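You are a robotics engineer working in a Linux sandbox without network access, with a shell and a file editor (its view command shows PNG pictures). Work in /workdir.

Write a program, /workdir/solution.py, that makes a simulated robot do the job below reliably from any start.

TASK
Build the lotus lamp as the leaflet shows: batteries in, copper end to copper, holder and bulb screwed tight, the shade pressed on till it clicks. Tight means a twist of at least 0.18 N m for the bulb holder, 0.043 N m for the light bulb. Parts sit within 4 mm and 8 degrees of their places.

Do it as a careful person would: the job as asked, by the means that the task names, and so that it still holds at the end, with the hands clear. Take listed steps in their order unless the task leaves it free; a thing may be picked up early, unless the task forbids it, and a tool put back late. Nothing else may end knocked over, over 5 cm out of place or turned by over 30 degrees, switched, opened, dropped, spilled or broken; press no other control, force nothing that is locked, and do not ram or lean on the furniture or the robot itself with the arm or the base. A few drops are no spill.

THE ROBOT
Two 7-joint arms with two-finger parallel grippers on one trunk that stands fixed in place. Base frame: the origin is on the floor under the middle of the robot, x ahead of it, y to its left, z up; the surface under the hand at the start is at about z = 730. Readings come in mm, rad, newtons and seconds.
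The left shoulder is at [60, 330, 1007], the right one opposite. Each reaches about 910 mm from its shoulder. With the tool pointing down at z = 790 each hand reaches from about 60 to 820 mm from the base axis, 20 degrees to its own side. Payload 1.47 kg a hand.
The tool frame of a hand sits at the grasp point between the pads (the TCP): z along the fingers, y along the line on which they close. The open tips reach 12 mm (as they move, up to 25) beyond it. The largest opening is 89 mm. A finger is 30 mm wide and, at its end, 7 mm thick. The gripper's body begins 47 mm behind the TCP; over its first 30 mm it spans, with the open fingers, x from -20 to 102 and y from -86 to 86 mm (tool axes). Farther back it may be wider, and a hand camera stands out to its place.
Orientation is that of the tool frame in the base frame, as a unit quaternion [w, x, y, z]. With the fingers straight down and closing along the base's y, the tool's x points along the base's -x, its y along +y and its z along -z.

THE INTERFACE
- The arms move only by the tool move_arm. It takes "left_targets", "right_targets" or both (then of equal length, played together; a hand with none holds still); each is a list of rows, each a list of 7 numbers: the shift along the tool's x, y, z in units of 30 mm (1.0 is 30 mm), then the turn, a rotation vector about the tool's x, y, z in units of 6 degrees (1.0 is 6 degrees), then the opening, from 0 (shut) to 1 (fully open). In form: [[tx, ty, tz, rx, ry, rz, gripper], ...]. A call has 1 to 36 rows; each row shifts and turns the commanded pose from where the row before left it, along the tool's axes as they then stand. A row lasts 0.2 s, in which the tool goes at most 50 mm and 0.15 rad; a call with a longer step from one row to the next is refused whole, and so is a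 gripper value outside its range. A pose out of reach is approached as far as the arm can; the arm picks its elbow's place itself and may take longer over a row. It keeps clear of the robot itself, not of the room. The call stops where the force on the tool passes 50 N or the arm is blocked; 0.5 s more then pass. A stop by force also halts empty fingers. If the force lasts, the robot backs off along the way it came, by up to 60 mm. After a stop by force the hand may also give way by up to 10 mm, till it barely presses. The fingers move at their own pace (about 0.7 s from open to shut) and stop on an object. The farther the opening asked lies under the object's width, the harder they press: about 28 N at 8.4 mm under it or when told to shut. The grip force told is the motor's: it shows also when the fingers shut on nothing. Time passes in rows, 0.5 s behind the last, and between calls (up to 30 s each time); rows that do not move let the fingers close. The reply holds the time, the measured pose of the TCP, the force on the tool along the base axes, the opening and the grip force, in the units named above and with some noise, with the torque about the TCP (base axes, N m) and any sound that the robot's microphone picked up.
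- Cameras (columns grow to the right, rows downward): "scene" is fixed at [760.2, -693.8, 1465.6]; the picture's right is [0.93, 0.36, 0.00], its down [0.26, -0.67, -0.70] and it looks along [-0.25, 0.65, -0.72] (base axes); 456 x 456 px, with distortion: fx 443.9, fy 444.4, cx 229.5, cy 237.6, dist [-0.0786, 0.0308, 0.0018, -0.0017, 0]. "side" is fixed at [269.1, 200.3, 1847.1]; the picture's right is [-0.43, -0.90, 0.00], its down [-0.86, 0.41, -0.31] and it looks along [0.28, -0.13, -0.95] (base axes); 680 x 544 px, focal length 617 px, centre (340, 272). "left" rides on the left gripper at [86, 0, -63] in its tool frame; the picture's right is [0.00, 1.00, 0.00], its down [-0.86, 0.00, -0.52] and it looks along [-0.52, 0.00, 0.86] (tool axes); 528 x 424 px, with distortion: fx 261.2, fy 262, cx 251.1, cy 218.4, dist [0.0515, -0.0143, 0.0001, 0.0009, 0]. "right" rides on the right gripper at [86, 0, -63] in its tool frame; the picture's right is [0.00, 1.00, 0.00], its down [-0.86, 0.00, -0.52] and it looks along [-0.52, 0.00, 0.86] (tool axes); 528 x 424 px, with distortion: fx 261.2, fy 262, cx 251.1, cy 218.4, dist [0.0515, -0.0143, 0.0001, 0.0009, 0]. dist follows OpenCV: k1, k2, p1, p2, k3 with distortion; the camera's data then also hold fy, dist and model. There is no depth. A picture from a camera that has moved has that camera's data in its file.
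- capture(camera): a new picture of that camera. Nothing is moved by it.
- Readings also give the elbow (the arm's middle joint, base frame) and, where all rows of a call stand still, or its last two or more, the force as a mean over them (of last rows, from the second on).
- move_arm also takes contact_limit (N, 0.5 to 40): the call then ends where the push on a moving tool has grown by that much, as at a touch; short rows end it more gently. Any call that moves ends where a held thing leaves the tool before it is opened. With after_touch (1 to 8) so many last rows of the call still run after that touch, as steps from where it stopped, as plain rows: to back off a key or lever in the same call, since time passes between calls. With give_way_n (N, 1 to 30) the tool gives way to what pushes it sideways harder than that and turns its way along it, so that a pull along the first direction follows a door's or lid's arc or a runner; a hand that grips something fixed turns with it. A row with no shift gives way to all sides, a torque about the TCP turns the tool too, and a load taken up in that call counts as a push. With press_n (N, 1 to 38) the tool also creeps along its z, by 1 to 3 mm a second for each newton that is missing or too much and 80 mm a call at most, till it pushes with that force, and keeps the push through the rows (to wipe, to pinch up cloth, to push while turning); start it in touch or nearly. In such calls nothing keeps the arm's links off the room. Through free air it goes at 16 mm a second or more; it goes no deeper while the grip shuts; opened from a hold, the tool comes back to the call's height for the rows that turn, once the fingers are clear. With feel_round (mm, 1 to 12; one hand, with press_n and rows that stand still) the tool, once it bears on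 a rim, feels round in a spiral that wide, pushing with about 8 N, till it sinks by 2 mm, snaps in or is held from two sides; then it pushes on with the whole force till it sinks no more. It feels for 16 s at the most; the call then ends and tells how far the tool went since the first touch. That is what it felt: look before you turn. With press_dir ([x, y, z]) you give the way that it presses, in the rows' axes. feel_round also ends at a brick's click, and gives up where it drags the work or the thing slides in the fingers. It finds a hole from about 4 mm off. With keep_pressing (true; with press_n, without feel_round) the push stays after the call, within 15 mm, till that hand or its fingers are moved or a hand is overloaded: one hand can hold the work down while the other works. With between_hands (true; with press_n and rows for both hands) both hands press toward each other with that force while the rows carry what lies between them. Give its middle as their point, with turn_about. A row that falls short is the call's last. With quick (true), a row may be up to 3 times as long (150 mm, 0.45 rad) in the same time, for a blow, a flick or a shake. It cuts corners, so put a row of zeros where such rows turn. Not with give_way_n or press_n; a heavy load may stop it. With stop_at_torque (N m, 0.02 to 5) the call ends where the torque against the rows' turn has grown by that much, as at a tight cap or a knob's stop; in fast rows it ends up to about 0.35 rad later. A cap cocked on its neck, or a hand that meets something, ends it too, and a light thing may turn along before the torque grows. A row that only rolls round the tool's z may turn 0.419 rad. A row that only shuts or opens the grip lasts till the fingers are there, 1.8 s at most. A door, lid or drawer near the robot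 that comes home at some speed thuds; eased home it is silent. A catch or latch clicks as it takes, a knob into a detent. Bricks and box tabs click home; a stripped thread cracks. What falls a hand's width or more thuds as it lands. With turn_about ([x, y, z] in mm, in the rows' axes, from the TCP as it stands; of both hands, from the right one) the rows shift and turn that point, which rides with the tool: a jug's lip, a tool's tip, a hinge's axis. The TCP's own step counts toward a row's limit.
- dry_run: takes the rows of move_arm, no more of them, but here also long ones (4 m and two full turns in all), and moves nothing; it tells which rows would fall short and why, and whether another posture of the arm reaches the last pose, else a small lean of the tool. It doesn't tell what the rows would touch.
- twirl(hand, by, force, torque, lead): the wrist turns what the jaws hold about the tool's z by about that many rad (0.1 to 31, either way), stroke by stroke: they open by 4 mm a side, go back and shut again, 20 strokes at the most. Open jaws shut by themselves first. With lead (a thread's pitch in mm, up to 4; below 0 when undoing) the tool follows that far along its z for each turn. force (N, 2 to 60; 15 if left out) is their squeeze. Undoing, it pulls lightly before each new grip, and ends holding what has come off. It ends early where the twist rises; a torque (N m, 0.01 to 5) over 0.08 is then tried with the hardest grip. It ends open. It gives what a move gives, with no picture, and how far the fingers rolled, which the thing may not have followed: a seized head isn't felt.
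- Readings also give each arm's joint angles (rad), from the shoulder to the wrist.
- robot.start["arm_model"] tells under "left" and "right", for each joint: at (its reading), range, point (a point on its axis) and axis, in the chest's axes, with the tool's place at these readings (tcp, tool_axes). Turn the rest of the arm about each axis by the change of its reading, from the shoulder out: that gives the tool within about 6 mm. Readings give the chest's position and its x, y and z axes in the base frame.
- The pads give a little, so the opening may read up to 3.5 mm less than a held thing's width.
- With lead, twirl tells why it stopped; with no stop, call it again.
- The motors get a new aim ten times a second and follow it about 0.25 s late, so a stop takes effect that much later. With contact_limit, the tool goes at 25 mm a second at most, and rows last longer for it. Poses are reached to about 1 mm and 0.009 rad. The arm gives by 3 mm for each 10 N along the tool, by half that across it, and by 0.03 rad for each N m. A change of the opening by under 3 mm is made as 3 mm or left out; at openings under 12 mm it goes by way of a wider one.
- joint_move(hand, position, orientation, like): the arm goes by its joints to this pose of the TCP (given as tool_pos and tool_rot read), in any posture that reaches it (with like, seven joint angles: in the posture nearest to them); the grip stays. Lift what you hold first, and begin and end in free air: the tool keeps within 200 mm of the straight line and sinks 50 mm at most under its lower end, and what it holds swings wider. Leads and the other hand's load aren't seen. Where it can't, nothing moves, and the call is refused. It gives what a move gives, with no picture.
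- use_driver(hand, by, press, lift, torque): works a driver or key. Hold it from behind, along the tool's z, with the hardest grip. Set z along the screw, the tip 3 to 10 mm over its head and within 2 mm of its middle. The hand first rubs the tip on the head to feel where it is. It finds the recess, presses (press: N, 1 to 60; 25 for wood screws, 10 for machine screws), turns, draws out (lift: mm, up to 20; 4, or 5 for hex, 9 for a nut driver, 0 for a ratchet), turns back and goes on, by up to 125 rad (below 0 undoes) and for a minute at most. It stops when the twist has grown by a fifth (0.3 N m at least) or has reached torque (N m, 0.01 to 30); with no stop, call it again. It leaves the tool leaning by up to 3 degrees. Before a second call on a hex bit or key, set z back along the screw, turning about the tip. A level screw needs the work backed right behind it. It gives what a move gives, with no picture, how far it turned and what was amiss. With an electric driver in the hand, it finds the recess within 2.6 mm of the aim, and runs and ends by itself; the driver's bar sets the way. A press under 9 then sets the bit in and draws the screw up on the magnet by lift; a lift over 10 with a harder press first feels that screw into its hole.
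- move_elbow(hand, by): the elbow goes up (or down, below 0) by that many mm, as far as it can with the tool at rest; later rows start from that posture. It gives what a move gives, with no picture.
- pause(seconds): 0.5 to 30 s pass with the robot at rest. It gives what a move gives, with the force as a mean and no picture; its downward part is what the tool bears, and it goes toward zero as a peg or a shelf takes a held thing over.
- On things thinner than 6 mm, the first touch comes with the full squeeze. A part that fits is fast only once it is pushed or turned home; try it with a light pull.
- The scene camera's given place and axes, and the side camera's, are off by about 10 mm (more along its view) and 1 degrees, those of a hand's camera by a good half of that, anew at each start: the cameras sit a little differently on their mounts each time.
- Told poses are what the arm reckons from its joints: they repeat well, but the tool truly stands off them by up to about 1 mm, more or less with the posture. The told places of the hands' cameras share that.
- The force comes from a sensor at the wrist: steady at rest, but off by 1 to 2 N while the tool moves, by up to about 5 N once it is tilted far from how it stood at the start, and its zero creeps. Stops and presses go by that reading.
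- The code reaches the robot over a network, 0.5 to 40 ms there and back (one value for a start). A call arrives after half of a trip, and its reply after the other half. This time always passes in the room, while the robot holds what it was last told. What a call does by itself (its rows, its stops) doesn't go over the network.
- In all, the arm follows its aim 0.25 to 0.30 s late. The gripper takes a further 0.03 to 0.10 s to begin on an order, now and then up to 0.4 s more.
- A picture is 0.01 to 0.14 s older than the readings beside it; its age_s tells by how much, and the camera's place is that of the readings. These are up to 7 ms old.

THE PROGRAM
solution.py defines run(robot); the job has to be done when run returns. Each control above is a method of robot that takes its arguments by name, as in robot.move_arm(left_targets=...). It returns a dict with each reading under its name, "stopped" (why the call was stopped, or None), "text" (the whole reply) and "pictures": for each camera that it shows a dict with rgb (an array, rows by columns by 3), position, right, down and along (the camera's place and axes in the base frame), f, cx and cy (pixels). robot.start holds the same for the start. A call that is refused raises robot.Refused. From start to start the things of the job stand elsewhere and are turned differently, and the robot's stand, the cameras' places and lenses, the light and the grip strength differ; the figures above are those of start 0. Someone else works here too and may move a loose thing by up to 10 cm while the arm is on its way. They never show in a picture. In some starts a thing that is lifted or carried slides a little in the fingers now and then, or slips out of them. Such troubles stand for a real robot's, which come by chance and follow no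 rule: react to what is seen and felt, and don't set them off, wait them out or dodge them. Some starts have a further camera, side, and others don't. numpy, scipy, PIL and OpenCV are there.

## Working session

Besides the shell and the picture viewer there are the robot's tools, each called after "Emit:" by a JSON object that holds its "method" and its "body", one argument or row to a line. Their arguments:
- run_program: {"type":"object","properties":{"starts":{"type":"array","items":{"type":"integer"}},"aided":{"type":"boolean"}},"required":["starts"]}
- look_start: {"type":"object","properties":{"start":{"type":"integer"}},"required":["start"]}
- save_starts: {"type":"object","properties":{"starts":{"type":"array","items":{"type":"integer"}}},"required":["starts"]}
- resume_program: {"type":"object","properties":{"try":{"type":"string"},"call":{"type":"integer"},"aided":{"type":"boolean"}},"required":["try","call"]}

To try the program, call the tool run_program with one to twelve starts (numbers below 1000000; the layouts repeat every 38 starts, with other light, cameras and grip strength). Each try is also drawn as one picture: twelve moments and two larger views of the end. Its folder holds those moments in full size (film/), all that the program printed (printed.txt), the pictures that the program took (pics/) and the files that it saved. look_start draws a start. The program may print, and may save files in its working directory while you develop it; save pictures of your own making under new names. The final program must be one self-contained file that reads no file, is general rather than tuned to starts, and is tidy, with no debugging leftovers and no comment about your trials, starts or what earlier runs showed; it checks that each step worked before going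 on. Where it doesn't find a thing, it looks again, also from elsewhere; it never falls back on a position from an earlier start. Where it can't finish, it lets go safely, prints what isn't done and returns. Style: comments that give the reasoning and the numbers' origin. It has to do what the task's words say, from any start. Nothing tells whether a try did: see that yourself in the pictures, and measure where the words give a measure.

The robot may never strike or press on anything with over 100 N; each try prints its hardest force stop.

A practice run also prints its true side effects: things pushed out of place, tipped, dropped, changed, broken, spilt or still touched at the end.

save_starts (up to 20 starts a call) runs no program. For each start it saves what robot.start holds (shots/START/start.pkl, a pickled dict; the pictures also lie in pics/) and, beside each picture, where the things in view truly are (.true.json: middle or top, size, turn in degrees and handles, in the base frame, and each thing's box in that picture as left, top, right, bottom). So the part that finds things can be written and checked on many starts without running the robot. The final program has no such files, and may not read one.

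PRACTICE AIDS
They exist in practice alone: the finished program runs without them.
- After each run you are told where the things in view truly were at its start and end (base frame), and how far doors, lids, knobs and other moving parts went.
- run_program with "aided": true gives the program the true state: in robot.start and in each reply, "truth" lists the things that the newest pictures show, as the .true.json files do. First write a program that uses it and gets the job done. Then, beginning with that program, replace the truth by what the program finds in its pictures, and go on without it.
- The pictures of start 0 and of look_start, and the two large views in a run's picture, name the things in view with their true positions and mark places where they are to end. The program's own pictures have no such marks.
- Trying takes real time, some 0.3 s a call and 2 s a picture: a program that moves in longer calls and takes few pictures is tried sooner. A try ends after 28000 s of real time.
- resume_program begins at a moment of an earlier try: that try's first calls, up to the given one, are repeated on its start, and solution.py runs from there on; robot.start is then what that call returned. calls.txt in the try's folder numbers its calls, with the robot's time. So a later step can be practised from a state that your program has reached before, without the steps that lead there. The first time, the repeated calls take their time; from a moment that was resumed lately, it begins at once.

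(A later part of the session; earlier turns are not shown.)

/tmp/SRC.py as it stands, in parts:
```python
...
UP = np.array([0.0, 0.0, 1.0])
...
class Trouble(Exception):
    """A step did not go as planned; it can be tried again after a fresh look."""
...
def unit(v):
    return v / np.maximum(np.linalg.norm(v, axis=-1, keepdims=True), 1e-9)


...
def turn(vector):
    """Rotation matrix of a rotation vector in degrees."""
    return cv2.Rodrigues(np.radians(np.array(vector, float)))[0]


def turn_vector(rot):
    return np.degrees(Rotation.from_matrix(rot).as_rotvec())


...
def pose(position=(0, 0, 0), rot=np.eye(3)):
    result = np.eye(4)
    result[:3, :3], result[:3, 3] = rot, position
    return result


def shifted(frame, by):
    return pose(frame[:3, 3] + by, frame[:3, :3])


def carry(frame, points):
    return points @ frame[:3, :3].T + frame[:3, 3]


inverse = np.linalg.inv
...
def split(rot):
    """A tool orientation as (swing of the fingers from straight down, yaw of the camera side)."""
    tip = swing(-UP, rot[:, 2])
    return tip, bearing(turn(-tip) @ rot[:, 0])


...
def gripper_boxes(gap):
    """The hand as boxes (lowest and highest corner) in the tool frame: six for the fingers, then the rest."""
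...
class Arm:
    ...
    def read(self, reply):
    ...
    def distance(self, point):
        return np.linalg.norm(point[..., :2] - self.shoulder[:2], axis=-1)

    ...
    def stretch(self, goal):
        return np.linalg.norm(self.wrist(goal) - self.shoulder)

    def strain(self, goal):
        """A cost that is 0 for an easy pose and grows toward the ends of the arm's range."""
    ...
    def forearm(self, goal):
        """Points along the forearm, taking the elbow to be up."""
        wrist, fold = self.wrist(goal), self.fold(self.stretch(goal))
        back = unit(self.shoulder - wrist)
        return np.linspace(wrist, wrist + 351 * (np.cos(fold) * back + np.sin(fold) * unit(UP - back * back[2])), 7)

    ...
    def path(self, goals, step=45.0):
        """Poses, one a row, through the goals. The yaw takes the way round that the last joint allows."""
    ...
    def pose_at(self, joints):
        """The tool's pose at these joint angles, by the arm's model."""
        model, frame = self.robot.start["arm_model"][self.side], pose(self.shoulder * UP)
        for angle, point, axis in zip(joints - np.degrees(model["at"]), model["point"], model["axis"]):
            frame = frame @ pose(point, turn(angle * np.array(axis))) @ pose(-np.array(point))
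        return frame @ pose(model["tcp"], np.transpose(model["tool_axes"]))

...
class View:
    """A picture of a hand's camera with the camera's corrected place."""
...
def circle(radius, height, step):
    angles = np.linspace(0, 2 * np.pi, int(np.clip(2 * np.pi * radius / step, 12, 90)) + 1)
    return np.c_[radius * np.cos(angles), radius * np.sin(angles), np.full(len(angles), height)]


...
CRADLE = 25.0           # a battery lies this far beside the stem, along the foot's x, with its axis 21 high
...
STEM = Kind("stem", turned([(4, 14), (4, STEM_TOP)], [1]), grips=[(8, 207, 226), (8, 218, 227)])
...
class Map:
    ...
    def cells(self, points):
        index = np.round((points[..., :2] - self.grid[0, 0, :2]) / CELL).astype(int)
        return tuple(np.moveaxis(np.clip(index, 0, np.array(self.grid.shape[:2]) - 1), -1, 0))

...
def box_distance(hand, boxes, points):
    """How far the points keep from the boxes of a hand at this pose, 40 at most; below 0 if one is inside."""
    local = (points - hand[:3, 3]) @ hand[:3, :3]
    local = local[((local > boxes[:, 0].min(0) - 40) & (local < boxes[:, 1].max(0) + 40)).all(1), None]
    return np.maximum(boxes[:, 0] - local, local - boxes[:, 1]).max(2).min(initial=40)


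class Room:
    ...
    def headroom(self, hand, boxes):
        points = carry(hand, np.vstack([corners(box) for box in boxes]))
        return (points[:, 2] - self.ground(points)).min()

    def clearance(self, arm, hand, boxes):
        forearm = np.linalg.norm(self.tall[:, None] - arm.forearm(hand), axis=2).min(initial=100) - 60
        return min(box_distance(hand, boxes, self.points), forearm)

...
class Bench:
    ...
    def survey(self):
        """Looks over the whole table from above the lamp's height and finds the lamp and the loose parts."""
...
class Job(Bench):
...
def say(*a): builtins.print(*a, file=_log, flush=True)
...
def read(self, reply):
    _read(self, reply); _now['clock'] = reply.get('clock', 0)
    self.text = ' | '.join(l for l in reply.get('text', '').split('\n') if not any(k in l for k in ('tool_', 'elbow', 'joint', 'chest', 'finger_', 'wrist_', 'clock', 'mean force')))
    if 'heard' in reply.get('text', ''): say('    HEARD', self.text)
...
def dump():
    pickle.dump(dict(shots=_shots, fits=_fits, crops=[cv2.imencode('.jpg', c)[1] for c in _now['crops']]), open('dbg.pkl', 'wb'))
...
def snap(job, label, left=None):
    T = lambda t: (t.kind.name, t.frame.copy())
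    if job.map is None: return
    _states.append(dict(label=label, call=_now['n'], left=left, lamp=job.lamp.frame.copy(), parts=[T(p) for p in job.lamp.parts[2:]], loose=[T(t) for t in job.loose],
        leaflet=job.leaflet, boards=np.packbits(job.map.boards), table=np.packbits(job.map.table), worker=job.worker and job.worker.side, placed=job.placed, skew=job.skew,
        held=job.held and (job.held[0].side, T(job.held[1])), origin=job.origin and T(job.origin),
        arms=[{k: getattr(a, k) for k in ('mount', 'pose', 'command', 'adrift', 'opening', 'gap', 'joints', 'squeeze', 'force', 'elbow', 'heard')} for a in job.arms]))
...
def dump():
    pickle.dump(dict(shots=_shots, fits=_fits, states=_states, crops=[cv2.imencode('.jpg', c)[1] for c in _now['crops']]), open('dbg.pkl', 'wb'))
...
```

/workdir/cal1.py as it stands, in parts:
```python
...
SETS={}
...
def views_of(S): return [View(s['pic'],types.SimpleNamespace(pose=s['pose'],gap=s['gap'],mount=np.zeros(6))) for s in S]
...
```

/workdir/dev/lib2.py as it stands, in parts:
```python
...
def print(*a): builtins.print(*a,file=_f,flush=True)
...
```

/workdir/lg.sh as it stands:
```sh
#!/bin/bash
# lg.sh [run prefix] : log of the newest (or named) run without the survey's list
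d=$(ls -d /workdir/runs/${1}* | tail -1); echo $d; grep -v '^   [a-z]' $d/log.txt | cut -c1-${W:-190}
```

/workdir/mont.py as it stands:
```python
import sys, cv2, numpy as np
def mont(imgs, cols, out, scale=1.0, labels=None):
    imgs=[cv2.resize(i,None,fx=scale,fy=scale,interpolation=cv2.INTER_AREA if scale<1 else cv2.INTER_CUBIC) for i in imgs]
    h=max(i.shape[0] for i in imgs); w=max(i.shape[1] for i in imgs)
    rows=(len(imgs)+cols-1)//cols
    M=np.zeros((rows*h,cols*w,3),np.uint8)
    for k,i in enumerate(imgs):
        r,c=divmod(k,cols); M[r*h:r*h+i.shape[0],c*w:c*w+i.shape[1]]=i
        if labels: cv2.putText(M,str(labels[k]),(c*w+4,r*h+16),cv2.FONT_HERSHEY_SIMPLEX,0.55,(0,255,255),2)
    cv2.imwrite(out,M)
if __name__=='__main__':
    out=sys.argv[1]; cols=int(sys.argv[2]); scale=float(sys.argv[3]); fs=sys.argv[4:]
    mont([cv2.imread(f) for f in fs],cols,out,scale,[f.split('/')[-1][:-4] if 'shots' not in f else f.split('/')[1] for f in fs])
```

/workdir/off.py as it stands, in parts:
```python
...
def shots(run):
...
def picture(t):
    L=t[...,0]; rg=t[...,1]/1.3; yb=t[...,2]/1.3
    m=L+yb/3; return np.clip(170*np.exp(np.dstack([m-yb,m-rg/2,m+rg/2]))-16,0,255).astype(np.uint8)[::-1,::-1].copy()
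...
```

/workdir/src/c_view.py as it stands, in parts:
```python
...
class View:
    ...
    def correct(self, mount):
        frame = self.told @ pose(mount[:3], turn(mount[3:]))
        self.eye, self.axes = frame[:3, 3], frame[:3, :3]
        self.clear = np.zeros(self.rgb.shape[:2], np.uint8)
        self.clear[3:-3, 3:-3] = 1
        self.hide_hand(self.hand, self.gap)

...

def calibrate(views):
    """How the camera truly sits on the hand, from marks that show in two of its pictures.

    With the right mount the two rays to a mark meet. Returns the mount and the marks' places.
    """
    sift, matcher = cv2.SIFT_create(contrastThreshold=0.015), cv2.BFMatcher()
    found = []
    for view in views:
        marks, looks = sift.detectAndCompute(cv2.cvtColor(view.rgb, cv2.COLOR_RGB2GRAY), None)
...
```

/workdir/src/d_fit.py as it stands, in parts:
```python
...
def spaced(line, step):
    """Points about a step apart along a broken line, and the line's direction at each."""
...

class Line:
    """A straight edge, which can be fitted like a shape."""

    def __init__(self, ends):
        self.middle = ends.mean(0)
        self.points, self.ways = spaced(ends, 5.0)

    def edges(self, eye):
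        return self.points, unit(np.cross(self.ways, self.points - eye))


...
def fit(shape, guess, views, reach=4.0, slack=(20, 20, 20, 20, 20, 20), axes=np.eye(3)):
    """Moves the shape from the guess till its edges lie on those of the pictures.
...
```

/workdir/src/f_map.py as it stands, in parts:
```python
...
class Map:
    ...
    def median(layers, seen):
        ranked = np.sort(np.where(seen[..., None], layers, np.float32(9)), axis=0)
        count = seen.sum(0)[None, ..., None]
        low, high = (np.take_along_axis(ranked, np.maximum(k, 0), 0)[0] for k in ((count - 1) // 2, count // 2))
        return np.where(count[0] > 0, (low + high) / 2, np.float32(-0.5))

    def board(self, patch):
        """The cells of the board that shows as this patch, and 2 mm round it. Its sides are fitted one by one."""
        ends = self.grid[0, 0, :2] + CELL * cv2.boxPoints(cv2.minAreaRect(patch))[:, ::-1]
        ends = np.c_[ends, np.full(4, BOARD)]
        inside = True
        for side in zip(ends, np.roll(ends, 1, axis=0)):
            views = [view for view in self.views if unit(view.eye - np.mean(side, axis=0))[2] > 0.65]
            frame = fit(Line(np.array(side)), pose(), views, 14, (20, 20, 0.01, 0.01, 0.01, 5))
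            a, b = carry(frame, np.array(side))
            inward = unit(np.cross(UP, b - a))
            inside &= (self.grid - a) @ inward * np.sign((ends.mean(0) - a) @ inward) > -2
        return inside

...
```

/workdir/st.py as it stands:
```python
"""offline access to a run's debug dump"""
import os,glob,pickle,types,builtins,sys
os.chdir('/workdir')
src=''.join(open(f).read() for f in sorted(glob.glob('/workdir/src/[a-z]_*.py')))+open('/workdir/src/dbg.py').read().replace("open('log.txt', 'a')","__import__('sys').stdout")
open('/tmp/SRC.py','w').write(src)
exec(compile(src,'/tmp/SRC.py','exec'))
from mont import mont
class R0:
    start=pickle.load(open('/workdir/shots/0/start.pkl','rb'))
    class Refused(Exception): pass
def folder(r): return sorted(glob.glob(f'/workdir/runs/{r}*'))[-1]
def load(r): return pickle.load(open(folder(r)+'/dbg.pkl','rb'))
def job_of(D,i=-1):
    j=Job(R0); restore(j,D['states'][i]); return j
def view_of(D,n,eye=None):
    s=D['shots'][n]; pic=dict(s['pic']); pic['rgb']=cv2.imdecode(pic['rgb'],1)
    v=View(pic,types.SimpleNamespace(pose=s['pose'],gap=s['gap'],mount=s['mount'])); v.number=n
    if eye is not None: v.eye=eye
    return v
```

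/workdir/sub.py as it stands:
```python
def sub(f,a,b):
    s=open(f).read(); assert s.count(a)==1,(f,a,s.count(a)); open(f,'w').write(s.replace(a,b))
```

```bash
cd /workdir && python - <<'EOF'
from sub import sub
C,Dd,F='src/c_view.py','src/d_fit.py','src/f_map.py'
a=open(C).read(); i=a.index('def calibrate'); open(C,'w').write(a[:i])
sub(Dd,'''class Line:
    """A straight edge, which can be fitted like a shape."""

    def __init__(self, ends):
        self.middle = ends.mean(0)
        self.points, self.ways = spaced(ends, 5.0)
''','''class Lines:
    """Straight edges, each given by its ends, which can be fitted like a shape."""

    def __init__(self, ends, step):
        self.points, self.ways = (np.vstack(column) for column in zip(*(spaced(pair, step) for pair in ends)))
        self.middle = self.points.mean(0)
''')
sub(F,'fit(Line(np.array(side)), pose()','fit(Lines(np.array([side]), 5.0), pose()')
a=open(Dd).read().rstrip()+'''


# ---------------------------------------------------------------- how a camera sits on its hand

# The outline of an open finger as the camera sees it, in the tool frame: its end, the pad's end and far side, its back.
FINGER = np.array([[(15, 47, 10.4), (15, 50.5, 10.4)], [(10, 44.5, 10.8), (-10, 44.5, 10.8)],
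                   [(-14.6, 44.5, 6), (-14.6, 44.5, -20)], [(15, 51.8, 8), (15, 51.8, -2)]])
FINGERS = Lines(np.concatenate([FINGER, FINGER * [1, -1, 1]]), 1.0)


def small_move(six):
    """The pose of a shift in mm and a rotation vector in degrees."""
    return pose(six[:3], turn(six[3:]))


def shared_marks(views):
    """Marks that show in two pictures: for each, the pictures' numbers and the rays in their cameras' axes."""
    sift, matcher = cv2.SIFT_create(contrastThreshold=0.015), cv2.BFMatcher()
    found = []
    for number, view in enumerate(views):
        marks, looks = sift.detectAndCompute(cv2.cvtColor(view.rgb, cv2.COLOR_RGB2GRAY), None)
        if len(marks) > 10:
            # OpenCV's SIFT reports its marks a quarter of a pixel too far right and down.
            found.append((number, view.rays(np.array([mark.pt for mark in marks]) - 0.25), looks))
    pairs = [((a[0], b[0]), (a[1][best.queryIdx], b[1][best.trainIdx]))
             for a, b in itertools.combinations(found, 2)
             for best, second in matcher.knnMatch(a[2], b[2], 2)
             if best.distance < 0.7 * second.distance
             and a[1][best.queryIdx] @ b[1][best.trainIdx] < 0.9999]    # the fingers never move in the picture
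    if len(pairs) < 60:
        raise Trouble("the pictures show too little to check the camera")
    return (np.array(column) for column in zip(*pairs))


def calibrate(views):
    """How the camera truly sits on the hand, and the places of the marks that it has seen twice.

    With the right mount the two rays to a mark meet. That tells its turn; the fingers tell its place.
    """
    numbers, rays = shared_marks(views)
    # The given errors of the mount, then those of the arm's pose for each picture.
    spread = np.vstack([[6, 6, 9, 0.6, 0.6, 0.6]] + [[0.6, 0.6, 0.6, 0.1, 0.1, 0.1]] * len(views))

    def lines(errors):
        mount, *strays = errors.reshape(-1, 6) * spread
        cameras = np.array([view.told @ small_move(mount + stray) for view, stray in zip(views, strays)])[numbers]
        return cameras[..., :3, 3], (cameras[..., :3, :3] @ rays[..., None])[..., 0]

    def misses(errors):
        eyes, ways = lines(errors)
        normals = np.cross(unit(eyes[:, 1] - eyes[:, 0])[:, None], ways)
        return views[0].focal[0] * (normals[:, 0] * ways[:, 1]).sum(1) / np.linalg.norm(normals, axis=(1, 2))

    def residuals(errors, pixels):
        off = misses(errors) / pixels
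        return np.r_[np.sign(off) * np.sqrt(np.log1p(off ** 2)), errors]      # false pairs count little

    errors = np.zeros(spread.size)
    for pixels in (5, 2, 0.8, 0.35):
        errors = least_squares(residuals, errors, args=(pixels,), max_nfev=25).x
    mounts = []
    for view in views:
        view.correct(errors[:6] * spread[0])
        view.clear[:] = 1
        seen = fit(FINGERS, view.hand, [view], 5.0, (5, 5, 5, 0.1, 0.1, 0.1), view.hand[:3, :3])
        mount = inverse(view.told) @ view.hand @ inverse(seen) @ pose(view.eye, view.axes)
        mounts.append(np.r_[mount[:3, 3], turn_vector(mount[:3, :3])])

    eyes, ways = lines(errors)
    across = np.cross(ways[:, 0], ways[:, 1])
    square = np.maximum((across ** 2).sum(1), 1e-9)
    depth = (np.cross(eyes[:, 1] - eyes[:, 0], ways[:, 1]) * across).sum(1) / square
    sure = (abs(misses(errors)) < 0.5) & (square > 0.02) & (depth > 0)
    say("  mounts sd", np.std(mounts, axis=0), "marks", errors[:6] * spread[0], sure.sum())  # DBG
    return np.median(mounts, axis=0), (eyes[:, 0] + ways[:, 0] * depth[:, None])[sure]


'''
open(Dd,'w').write(a)
sub(C,'self.told @ pose(mount[:3], turn(mount[3:]))','self.told @ small_move(mount)')
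EOF
cat > cal3.py <<'EOF'
from cal1 import *
g,M=pickle.load(open('tmp/cal2.pkl','rb')); d=[]
for k,S in SETS.items():
    t0=time.time(); m=calibrate(views_of(S))[0]; d.append(m-M[k][:6]); print(k,m,d[-1],'%.1f'%(time.time()-t0))
print(np.mean(d,0),np.std(d,0))
EOF
python cal3.py | cut -c1-150 | awk 'NR%8<2||NR>62'
```

```text
  mounts sd [0.08 0.24 0.19 0.   0.   0.01] marks [-2.1  -6.65  4.94 -0.16  0.04 -0.4 ] 315
('021_start40', 'right') [ 4.95 -4.22  5.64 -0.25 -0.33 -0.07] [ 0.08 -0.06 -0.07 -0.02 -0.   -0.01] 1.1
  mounts sd [0.19 0.19 0.28 0.   0.01 0.01] marks [ 1.74  3.08  2.84 -0.07 -0.39  0.03] 388
('023_start42', 'right') [ 0.66 -1.87  2.49 -0.6  -0.19  0.25] [-0.04 -0.15 -0.1  -0.09  0.01  0.01] 1.9
  mounts sd [0.17 0.17 0.11 0.   0.01 0.01] marks [-4.15  3.11  9.58  0.27 -0.36 -0.4 ] 401
('023_start47', 'right') [-5.23  4.5   2.49 -0.07  0.01  0.52] [ 0.01 -0.03  0.07  0.01 -0.01 -0.04] 1.7
  mounts sd [0.32 0.15 0.26 0.   0.   0.01] marks [-1.68  2.01 -6.61 -0.18  0.4   0.11] 371
('023_start61', 'right') [-0.14  3.1  -3.51 -0.07 -0.63 -0.05] [ 0.03 -0.21  0.18 -0.01 -0.    0.02] 1.4
  mounts sd [0.26 0.21 0.23 0.   0.   0.01] marks [ 0.74 -1.44 -7.77  0.64  0.1  -0.21] 381
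('023_start75', 'right') [-4.81 -4.29 -1.31 -0.01  0.46 -0.44] [ 0.02 -0.08  0.13 -0.03 -0.01  0.02] 1.6
  mounts sd [0.18 0.2  0.1  0.   0.   0.01] marks [ 1.96  2.73 -4.37  0.46 -0.08  0.28] 315
('020_start27', 'right') [-1.83  3.51  3.26  0.01  0.38  0.46] [-0.09  0.17 -0.13  0.04 -0.03 -0.22] 3.5
  mounts sd [0.11 0.2  0.17 0.   0.   0.01] marks [-1.41 -1.23 -1.31 -0.57 -0.56  0.26] 337
('034_start102', 'right') [ -1.68   1.61 -10.24   0.03   0.04  -0.  ] [ 0.02  0.09 -0.14  0.01 -0.05 -0.05] 3.0
  mounts sd [0.3  0.15 0.37 0.   0.01 0.01] marks [ 6.17  0.03 -9.17 -1.12 -0.64  0.3 ] 462
  mounts sd [0.2  0.32 0.16 0.   0.   0.01] marks [ 1.68 -3.99 -4.1  -0.04 -0.85  0.94] 329
('034_start104', 'right') [ 0.02 -2.41 -5.87 -0.04 -0.85  0.95] [ 0.15 -0.03  0.15 -0.02 -0.06 -0.09] 1.4
[ 0.02 -0.04  0.04 -0.01 -0.02 -0.02] [0.09 0.09 0.17 0.04 0.02 0.07]
```

```bash
cd /workdir && W=175 ./lg.sh 034_start103 | head -100; grep -n -i "force\|stopped" runs/034_start103/printed.txt | head
```

```text
/workdir/runs/034_start103
== the first battery at 0 s, call 0, real 0
  mount [ 6.5   0.57 -9.03 -1.09 -0.63  0.32]
  mount [-2.19  6.07 13.96  0.35 -0.    0.99]
    lamp 0.73 [629.01 102.36 730.  ] -31.6 [ 0.01 -0.01]
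  stand [629.01 102.36 730.  ] -32 -> [532.  28. 730.] -53
    lamp 0.76 [628.22 102.58 730.  ] -32.0 [-0.79  0.21]
    grasp left [628.21 102.64 961.78] [ 0. -0. -1.] 0 -10
    lamp 0.71 [628.25 102.56 730.  ] -31.9 [ 0.03 -0.02]
    gap 7.6
    lifted [  0.6   0.  -12.1] [628.1 103.1 975.6]
    lamp 0.75 [532.57  27.28 730.  ] -57.8 [ 0.57 -0.72]
    copper 1 {1: np.float32(0.04757268), -1: np.float32(1.036528)}
    inspect 0.86 [ 560.01 -145.21  742.62] [ 1.   -0.08  0.02] [-1.12  0.4  -0.35]
    cost 23.5
    grasp right [ 548.78 -144.38  766.48] [ 0.6  -0.05 -0.8 ] -25 in part [-24.04   0.   -11.78] [ 0.81 -0.    0.59]
    last look 0.68 [0.05 0.22 0.  ]
    gap 14.0 28.2 [ 0.7 -1.   0.4]
    in hand 0.75 [-0.58 -0.41 -0.95] [ 0.56 -1.32  0.5 ] 14.0
    ACCEPTED
    lamp 0.67 [534.65  25.25 730.  ] -57.7 [ 2.08 -2.03]
    in hand 0.8 [ 1.56 -0.11  0.38] [-0.21  1.2   0.15] 14.0
    ACCEPTED
    lamp 0.74 [533.47  25.5  730.  ] -57.6 [-1.18  0.25]
    slid False 0.8973073229209841 [-1.1  3.6 -0.4]
    lowered 1.2 [-0.8  1.9  3.5] roll -14
    lamp 0.7 [533.22  26.85 730.  ] -57.6 [-0.25  1.36]
    SEAT battery 0.82 [ 0.53  0.33 -0.61] [-0. -0.  1.]
== the second battery at 151 s, call 98, real 146
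    lamp 0.75 [532.57  27.12 730.  ] -58.3 [-0.65  0.27]
    copper -1 {1: np.float32(1.2334238), -1: np.float32(0.061384954)}
    inspect 0.84 [565.04 -80.97 742.06] [ 1.   -0.07  0.03] [-1.18 -0.03 -0.43]
    cost 19.0
    grasp right [559.31 -80.59 766.44] [ 0.61 -0.04 -0.79] -31 in part [-24.53   0.    -5.96] [0.81 0.   0.59]
    last look 0.51 [0.4  0.52 0.25]
    gap 14.0 28.1 [ 0.  -0.1 -0.2]
    in hand 0.7 [-1.13 -0.88 -0.01] [-0.12 -1.93 -0.1 ] 14.0
    ACCEPTED
    lamp 0.71 [534.23  27.37 730.  ] -57.1 [1.66 0.25]
    in hand 0.91 [-0.15 -0.42  0.17] [-0.23 -0.2  -0.03] 14.0
    ACCEPTED
    lamp 0.7 [535.03  28.19 730.  ] -57.4 [0.8  0.82]
    slid False 1.221036232703389 [ 1.  -2.   0.3]
    lowered -0.6 [-0.2 -0.6  2. ] roll -12
    lamp 0.72 [533.28  26.67 730.  ] -57.6 [-1.75 -1.52]
    SEAT battery 0.82 [-0.41 -0.62 -0.75] [ 0.02 -0.01  1.  ]
== the foot cover at 14 mm at 211 s, call 142, real 194
    lamp 0.73 [533.81  26.56 730.  ] -57.9 [ 0.53 -0.11]
    skew [-0.68 -0.14 -1.07]
    inspect 0.73 [ 819.09 -261.73  755.1 ] [-0. -0.  1.] [ 0.1   1.49 -0.46]
    cost 27.3
    grasp right [ 809.76 -250.75  787.95] [ 0.56 -0.66 -0.5 ] -56 in part [-9.26 11.03 52.86] [ 0.56 -0.66 -0.5 ]
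    last look 0.55 [0.17 0.1  0.21]
    gap 23.7 27.5 [-0.2 -0.3  0.2]
    lamp 0.69 [533.91  26.54 730.  ] -56.4 [ 0.1  -0.03]
    in hand 0.69 [ 1.65 -0.42  1.45] [-0.37 -0.24 -0.04] 23.7
    going to 216.0 False 215.6 [ 0.1 -0.1 -0.1]
    going to 13.0 False 12.6 [0.1 2.  1.6]
    lamp 0.77 [534.08  25.16 730.  ] -57.9 [ 0.27 -1.4 ]
    down to 12.6 beside [-0.19 -0.39]
    SEAT foot cover 0.52 [ 0.17 -0.07 -1.74] [0.34 0.98 0.03]
== the stem sleeve at 54 mm at 264 s, call 179, real 246
    inspect 0.86 [ 666.24 -158.38  742.8 ] [ 0.01 -0.    1.  ] [-1.07  0.92  2.17]
    cost 26.5
    grasp right [ 665.14 -164.63  766.44] [ 0.13  0.63 -0.77] -117 in part [-2.18  5.98 31.64] [ 0.22 -0.6  -0.77]
    last look 0.3 [0.02 0.   0.28]
    gap 16.8 27.2 [ 0.2  0.7 -0.2]
    lamp 0.65 [533.84  27.57 730.  ] -57.9 [0.03 1.01]
    in hand 0.74 [ 1.84 -0.03  1.56] [ 0.07 -0.28 -0.01] 16.8
    going to 216.0 False 216.3 [0.6 2.2 1.3]
    going to 53.0 False 53.0 [0.1 2.1 2.2]
    lamp 0.62 [533.98  26.32 730.  ] -57.9 [ 0.17 -0.25]
    down to 53.0 beside [-0.04 -0.02]
    SEAT stem sleeve 0.53 [ 0.03 -0.15  2.08] [ 0.01  0.05 -0.  ]
== the leaf pair at 70 mm at 311 s, call 207, real 300
    inspect 0.88 [819.69 -98.58 740.85] [ 0.02 -0.01  1.  ] [-0.    0.78  0.15]
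    other arm 42.94014917050793 None
    cost 42.9
    grasp right [ 816.31 -105.75  766.89] [ 0.3   0.57 -0.77] -136 in part [-7.96 -0.   32.04] [ 0.64 -0.   -0.77]
    last look 0.57 [ 0.81 -0.96  0.91]
    gap 22.1 27.5 [0.1 0.7 0.2]
    lamp 0.61 [533.77  27.6  730.  ] -57.9 [-0.04  1.04]
    in hand 0.79 [ 0.23 -0.51  0.27] [-0.49 -0.35  3.23] 22.1
    ACCEPTED
    going to 216.0 True 226.9 [ 0.  -0.4  0.1]
    FELT 147.5 [ -0.4   0.  -79.4]  [-0.1 -0.3  0.6]
    going to 69.0 True 70.4 [ 1.1 -0.7  0. ]
    lamp 0.63 [533.5   26.48 730.  ] -57.9 [-0.3  -0.09]
    down to 70.4 beside [0.02 0.23]
    SEAT leaf pair 0.64 [-0.51  0.24 -1.27] [ 0.56  0.3  -0.51]
== the stem sleeve at 82 mm at 361 s, call 235, real 359
!! TROUBLE the right hand finds no place to look from ['put_on:1608', 'bring:1616', 'fetch:1285', 'inspect:1260', 'look_at:1215']
== the stem sleeve at 82 mm at 361 s, call 235, real 359
    lamp 0.74 [533.42  26.93 730.  ] -56.9 [-0.38  0.37]
  stand [533.42  26.93 730.  ] -57 -> [532.  28. 730.] -57
    lamp 0.75 [532.65  27.2  730.  ] -57.7 [-0.77  0.27]
    grasp left [532.6   27.25 961.78] [ 0. -0. -1.] 5 5
    lamp 0.76 [532.57  26.98 730.  ] -56.8 [-0.08 -0.22]
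    gap 7.6
    lifted [  0.1   0.2 -13.4] [533.6  27.1 975.6]
```

```bash
cd /workdir && W=175 ./lg.sh 034_start103 | tail -32; cat > t31.py <<'EOF'
from st import *
def plot(j,extra=()):
    m=j.map; im=np.zeros(m.table.shape+(3,),np.uint8); im[m.table]=160; im[m.boards]=(110,170,210)
    im=cv2.resize(im,None,fx=1,fy=1,interpolation=cv2.INTER_NEAREST)
    for t in j.loose: im[m.cells(t.cloud)]=(200,50,50)
    im[m.cells(j.lamp.cloud)]=(0,120,0); im[m.cells(j.leaflet)]=(0,0,255)
    for a in j.arms: im[abs(a.distance(m.grid)-645)<1]=(0,255,255)
    for p in extra: cv2.circle(im,tuple(int(x) for x in m.cells(np.array(p))[::-1]),41,(255,0,255),1)
    return im[::-1,::-1].copy()
if __name__=='__main__':
    ims=[plot(job_of(load(f'034_start{s}'),0)) for s in (101,102,103,104)]
    mont(ims,2,'v.png',1,[101,102,103,104])
EOF
python t31.py
```

```text
    lamp 0.75 [532.65  27.2  730.  ] -57.7 [-0.77  0.27]
    grasp left [532.6   27.25 961.78] [ 0. -0. -1.] 5 5
    lamp 0.76 [532.57  26.98 730.  ] -56.8 [-0.08 -0.22]
    gap 7.6
    lifted [  0.1   0.2 -13.4] [533.6  27.1 975.6]
    lamp 0.72 [534.55  26.27 730.  ] -57.7 [ 1.9  -0.93]
    skew [-0.14  0.88 -1.64]
!! TROUBLE the right hand finds no place to look from ['put_on:1608', 'bring:1616', 'fetch:1285', 'inspect:1260', 'look_at:1215']
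== the stem sleeve at 82 mm at 456 s, call 301, real 443
    lamp 0.73 [534.15  26.58 730.  ] -58.0 [-0.4   0.31]
  stand [534.15  26.58 730.  ] -58 -> [532.  28. 730.] -58
    lamp 0.75 [533.48  26.9  730.  ] -59.1 [-0.67  0.33]
    grasp left [533.45  26.91 961.78] [ 0. -0. -1.] 4 4
    lamp 0.75 [534.05  26.38 730.  ] -58.2 [ 0.57 -0.52]
    gap 7.6
    lifted [  0.1   0.1 -13.1] [533.   26.6 975. ]
    lamp 0.7 [533.09  27.34 730.  ] -59.2 [ 1.09 -0.66]
    skew [-0.07  0.23 -1.7 ]
!! TROUBLE the right hand finds no place to look from ['put_on:1608', 'bring:1616', 'fetch:1285', 'inspect:1260', 'look_at:1215']
== the stem sleeve at 82 mm at 549 s, call 366, real 519
    lamp 0.74 [533.09  27.68 730.  ] -59.6 [0.   0.34]
  stand [533.09  27.68 730.  ] -60 -> [533.09  27.68 730.  ] -60
    lamp 0.71 [533.23  27.15 730.  ] -59.1 [ 0.14 -0.53]
    skew [-0.39  0.59 -1.92]
!! TROUBLE the right hand finds no place to look from ['put_on:1608', 'bring:1616', 'fetch:1285', 'inspect:1260', 'look_at:1215']
== the stem sleeve at 82 mm at 618 s, call 415, real 571
    lamp 0.74 [533.11  27.65 730.  ] -59.5 [-0.12  0.5 ]
  stand [533.11  27.65 730.  ] -59 -> [533.11  27.65 730.  ] -59
    lamp 0.69 [533.12  27.37 729.99] -59.1 [ 0.01 -0.28]
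    skew [-0.28  0.36 -1.72]
!! TROUBLE the right hand finds no place to look from ['put_on:1608', 'bring:1616', 'fetch:1285', 'inspect:1260', 'look_at:1215']
end 692 s, call 468, real 624
```

View /workdir/v.png

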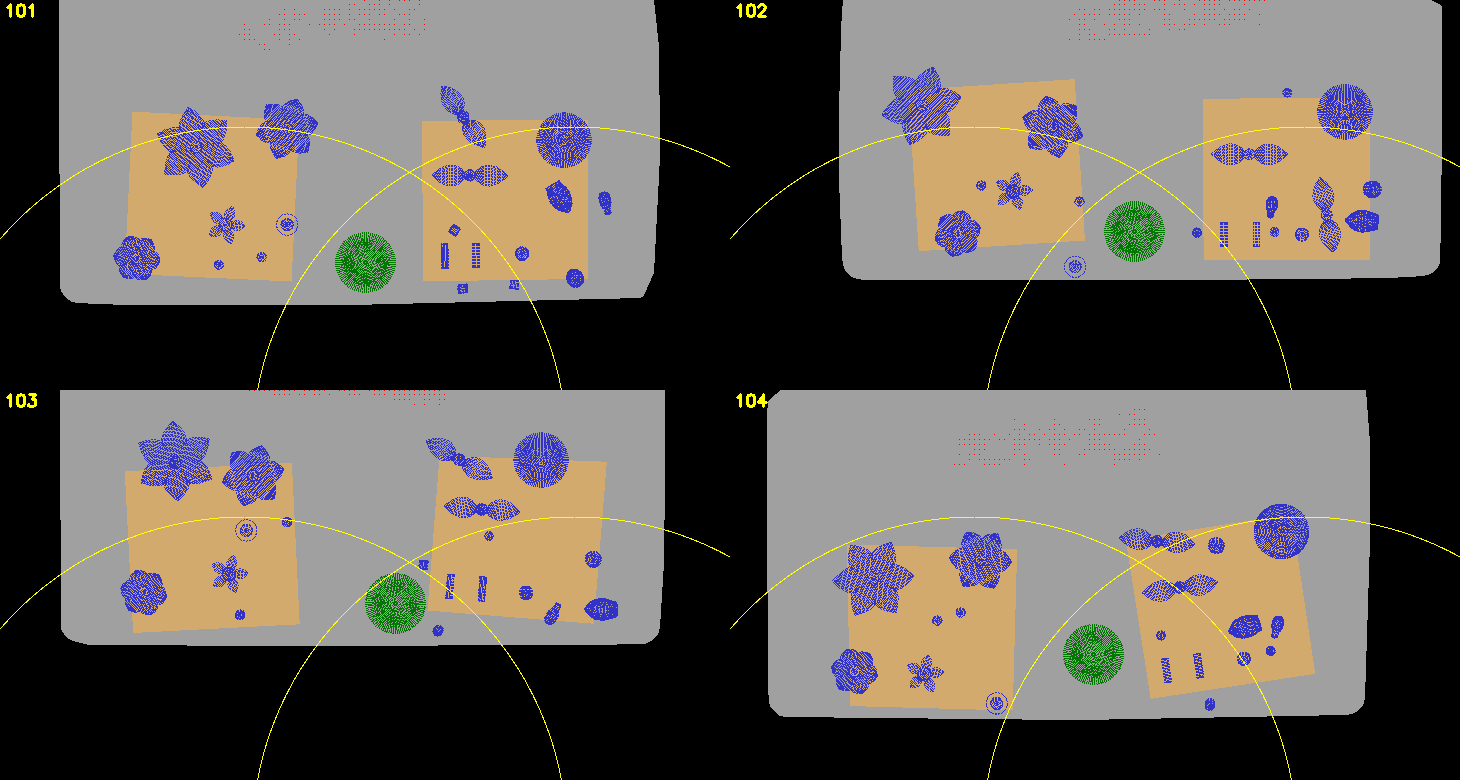

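```bash
cd /workdir && grep -v -E "move_arm$|capture$|dry_run$|joint_move$" runs/034_start103/calls.txt | head; W=160 ./lg.sh 034_start104 | grep -E -B7 "TROUBLE" | cut -c1-200
```

```text
    gap 14.1 27.9 [0.1 0.7 0.2]
    in hand 0.61 [-0.06  0.13 -2.26] [ 0.25 -1.46  0.17] 14.1
    ACCEPTED
    lamp 0.75 [432.49  91.59 730.  ] -46.2 [3.56 1.25]
    in hand 0.53 [0.1  0.1  0.59] [ 0.32  2.23 -0.32] 14.1
    ACCEPTED
    lamp 0.81 [433.41  93.15 730.  ] -46.2 [0.92 1.55]
!! TROUBLE the hand cannot reach the cradle with the battery ['insert_battery:1513', '<genexpr>:1513', 'lay_battery:1565', 'poses:1546']
--
== the foot cover at 14 mm at 320 s, call 217, real 282
    lamp 0.75 [431.59  91.25 730.  ] -46.5 [-0.49  1.03]
    skew [-1.49 -3.75 -0.98]
    inspect 0.7 [ 677.19 -286.87  754.5 ] [ 0.07 -0.07  1.  ] [ 0.   -1.62  0.52]
    cost 21.2
    grasp right [ 679.6  -283.02  790.78] [-0.05 -0.59 -0.81] 88 in part [ 0.    6.26 56.02] [-0.   -0.64 -0.77]
    last look 0.27 [ 0.1  -0.15  0.12]
!! TROUBLE the foot cover has moved ['put_on:1608', 'bring:1616', 'fetch:1300', 'grip:1319']
--
== the stamen crown at 206 mm at 988 s, call 671, real 1431
    inspect 0.84 [331.89 283.3  739.65] [-0.04 -0.03  1.  ] [ 0.17 -2.2  -1.21]
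    cost 12.9
    grasp left [335.99 281.9  760.77] [ 0.04  0.03 -1.  ] 0 in part [ 4.92 -0.87 25.97] [-0. -0. -1.]
    last look 0.5 [0.01 0.3  0.18]
    gap 42.9 28.1 [-1.3  0.6  5.4]
    HEARD heard: thud | stopped in row 5 (left hand): the held thing left the tool; the commanded pose is now the measured one
!! TROUBLE the left hand did not arrive (stopped in row 5 (left hand): the held thing left the tool; the commanded pose is now the measured one) ['put_on:1608',
--
    SEAT bulb holder 0.63 [ 0.75  0.61 -0.95] [-0.66 -0.25 -0.01]
== the light bulb at 236 mm at 1282 s, call 808, real 2025
    inspect 0.8 [ 497.08 -281.82  746.61] [-0.95  0.31  0.07] [-1.01 -0.19 -1.72]
    other arm 39.55953775992745 None
    cost 39.6
    grasp right [ 501.16 -286.79  766.06] [-0.01  0.19 -0.98] 156 in part [ 15.38 -12.91  18.5 ] [-0.77  0.64 -0.  ]
    last look 0.2 [ 0.02  0.   -0.03]
!! TROUBLE the light bulb has moved ['put_on:1608', 'bring:1616', 'fetch:1300', 'grip:1319']
--
    lamp 0.67 [431.39  89.94 729.98] -46.3 [ 1.9  -0.28]
    skew [-2.29 -1.16 -0.47]
    inspect 0.78 [ 497.06 -281.79  746.24] [-0.95  0.31  0.09] [-1.18 -0.34 -1.66]
    other arm 39.98900641677559 None
    cost 40.0
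    grasp right [ 501.38 -287.18  766.38] [-0.03  0.2  -0.98] 156 in part [ 16.03 -13.45  18.5 ] [-0.77  0.64 -0.  ]
    last look 0.22 [-0.02 -0.04 -0.02]
!! TROUBLE the light bulb has moved ['put_on:1608', 'bring:1616', 'fetch:1300', 'grip:1319']
--
    lamp 0.64 [431.3   90.06 729.98] -46.3 [ 2.03 -0.23]
    skew [-2.28 -0.18 -0.38]
    inspect 0.8 [ 496.95 -281.71  746.12] [-0.95  0.31  0.09] [-0.99 -0.2  -2.72]
    other arm 39.75988617336939 None
    cost 39.8
    grasp right [ 501.36 -286.76  766.15] [-0.03  0.18 -0.98] 156 in part [ 15.88 -13.33  18.5 ] [-0.77  0.64 -0.  ]
    last look 0.19 [-0.    0.01  0.02]
!! TROUBLE the light bulb has moved ['put_on:1608', 'bring:1616', 'fetch:1300', 'grip:1319']
```

```bash
cd /workdir && W=160 ./lg.sh 034_start104 | head -16; cat > t32.py <<'EOF'
from st import *
D=load('034_start104'); s=D['states'][1]; j=job_of(D,1); print(s['label'])
arm,part=j.held; part=part.frame
seat=j.lamp.frame@pose([0,CRADLE,21],turn([0,90*int(sys.argv[1]),0]))
room, boxes, axis = j.room(arm), gripper_boxes(14), seat[:3, 2]
stem, across = carry(j.lamp.frame, STEM.cloud), np.cross(axis, UP)
flat_end = carry(seat, -25 * UP)
tip = pose(flat_end, turn(9 * across)) @ pose(-flat_end)
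hands = [seat @ pose(rot=turn(UP * spin)) @ inverse(part) for spin in range(0, 360, 3)]
hands = [hand for hand in hands if hand[2, 2] < 0 and abs(hand[2, 1]) < 0.4]
for hand in hands:
    both = [shifted(tip @ hand, UP * 8), shifted(hand, UP * 3)]
    print(round(np.degrees(np.arcsin(hand[2,1]))),round(arm.strain(hand),1),round(arm.stretch(shifted(hand, UP * 25 - 40 * unit(hand[:3, 2] * [1, 1, 0])))),np.array([(box_distance(each, boxes, stem),room.headroom(each, boxes),room.clearance(arm, each, boxes[6:])) for each in both]).ravel())
EOF
python t32.py -1
```

```text
/workdir/runs/034_start104
== the first battery at 0 s, call 0, real 0
  mount [-1.25 -0.72 15.55  0.22  0.   -0.16]
  mount [ 2.92 -1.44 -5.84  0.21 -0.95  0.91]
    lamp 0.72 [499.36 146.85 730.  ] 24.3 [-0.01 -0.03]
  stand [499.36 146.85 730.  ] 24 -> [430.  92. 730.] -41
    lamp 0.79 [498.59 146.91 730.  ] 24.4 [-0.77  0.06]
    grasp left [498.57 146.93 972.78] [ 0. -0. -1.] -3 -58
    lamp 0.79 [498.91 146.78 730.  ] 24.1 [ 0.32 -0.13]
    gap 7.7
    lifted [ -0.1   0.1 -12.3] [498.5 147.9 985.6]
    lamp 0.78 [428.93  90.35 730.  ] -46.5 [-1.07 -1.65]
    copper 1 {1: np.float32(-0.0032523084), -1: np.float32(1.0922829)}
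    inspect 0.85 [397.39 -55.57 742.81] [0.99 0.15 0.02] [-0.6  -1.56  0.57]
    cost 22.9
    grasp right [391.2  -54.33 767.6 ] [ 0.61  0.02 -0.79] -29 in part [-24.62  -4.34  -6.3 ] [0.8  0.14 0.59]
TROUBLE the hand cannot reach the cradle with the battery
23 0.4 422 [-6.92  9.54  3.86 -6.89  0.82  3.13]
20 0.2 434 [-6.96 10.18 -0.56 -6.96  1.47 -1.49]
17 0.1 447 [-6.89 10.84 -4.65 -6.91  2.14 -6.08]
14 0.0 460 [ -8.47  11.52  -8.47 -11.3    2.83 -11.3 ]
11 0.0 474 [-14.88  12.23 -14.88 -14.92   3.55 -14.92]
8 0.0 488 [-14.85  12.95 -14.85 -15.     4.27 -15.  ]
5 0.0 502 [-8.1  13.69 -8.1  -8.79  5.02 -8.79]
2 0.0 517 [-1.33 14.43  0.35 -1.59  5.78 -0.1 ]
-1 0.0 532 [ 0.12 14.56  8.29 -0.29  5.95  3.88]
-4 0.0 547 [ 0.88 13.84 13.25 -0.8   5.22  3.63]
-7 0.0 562 [ 1.58 13.12 12.53 -0.19  4.5   3.69]
-10 0.0 577 [ 2.22 12.42 13.17  1.17  3.79  4.13]
-13 0.0 591 [ 2.79 11.74 13.68  2.6   3.1   3.46]
-16 0.0 606 [ 3.3  11.07 13.43  2.95  2.42  3.2 ]
-19 0.0 620 [ 4.24 10.43 13.56  3.27  1.77  3.27]
-22 2.8 634 [ 4.7   9.81 13.88  3.36  1.14  3.36]
```

```bash
cd /workdir && cat > sv.py <<'EOF'
"""offline survey of saved picture sets -> tmp/sv/<run>.pkl"""
from st import *
import st
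def survey_of(S):
    j=Job(R0); it=iter(S)
    def look(arm):
        s=next(it); arm.pose,arm.gap=s['pose'],s['gap']; return View(s['pic'],arm)
    for a in j.arms:
        a.rest=lambda *x:None; a.move=lambda *x,**k:None; a.look=(lambda a=a:look(a))
    j.survey()
    for a in j.arms: a.pose=a.pose_at(np.array([-15-7*a.sign,-26,0,122,0,84,0])); a.command=a.pose; a.elbow=a.forearm(a.pose)[-1]
    snap(j,'survey',21); return _s[-1]
_s=st._states
if __name__=='__main__':
    os.makedirs('tmp/sv',exist_ok=True); st.say=lambda *a:None
    for r in sys.argv[1:]:
        f=folder(r)
        if os.path.exists(f+'/dbg.pkl'):
            S=load(r)['shots'][:16]
            for s in S: s['pic']['rgb']=cv2.imdecode(s['pic']['rgb'],1)
        else: S=pickle.load(open(f+'/shots.pkl','rb'))[:16]
        t0=time.time(); s=survey_of(S); n=int(f.split('start')[1])
        pickle.dump(s,open(f'tmp/sv/{n%38:02d}.pkl','wb')); print(r,n%38,len(s['loose']),'%.0f s'%(time.time()-t0),flush=True)
EOF
(OMP_NUM_THREADS=1 python sv.py 022_start0 021_start40 021_start43 023_start42 023_start46 023_start47 023_start51 023_start61 > /tmp/a.txt 2>&1 &
OMP_NUM_THREADS=1 python sv.py 023_start71 023_start75 023_start39 034_start101 034_start102 034_start103 034_start104 > /tmp/b.txt 2>&1; wait); cat /tmp/a.txt /tmp/b.txt
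```

```text
022_start0 0 19 22 s
021_start40 2 19 21 s
021_start43 5 19 28 s
023_start42 4 19 24 s
023_start46 8 19 26 s
023_start47 9 19 24 s
023_start51 13 19 21 s
023_start61 23 19 23 s
023_start71 33 19 22 s
023_start75 37 19 22 s
023_start39 1 19 21 s
034_start101 25 19 22 s
034_start102 26 19 23 s
034_start103 27 19 25 s
034_start104 28 19 21 s
```

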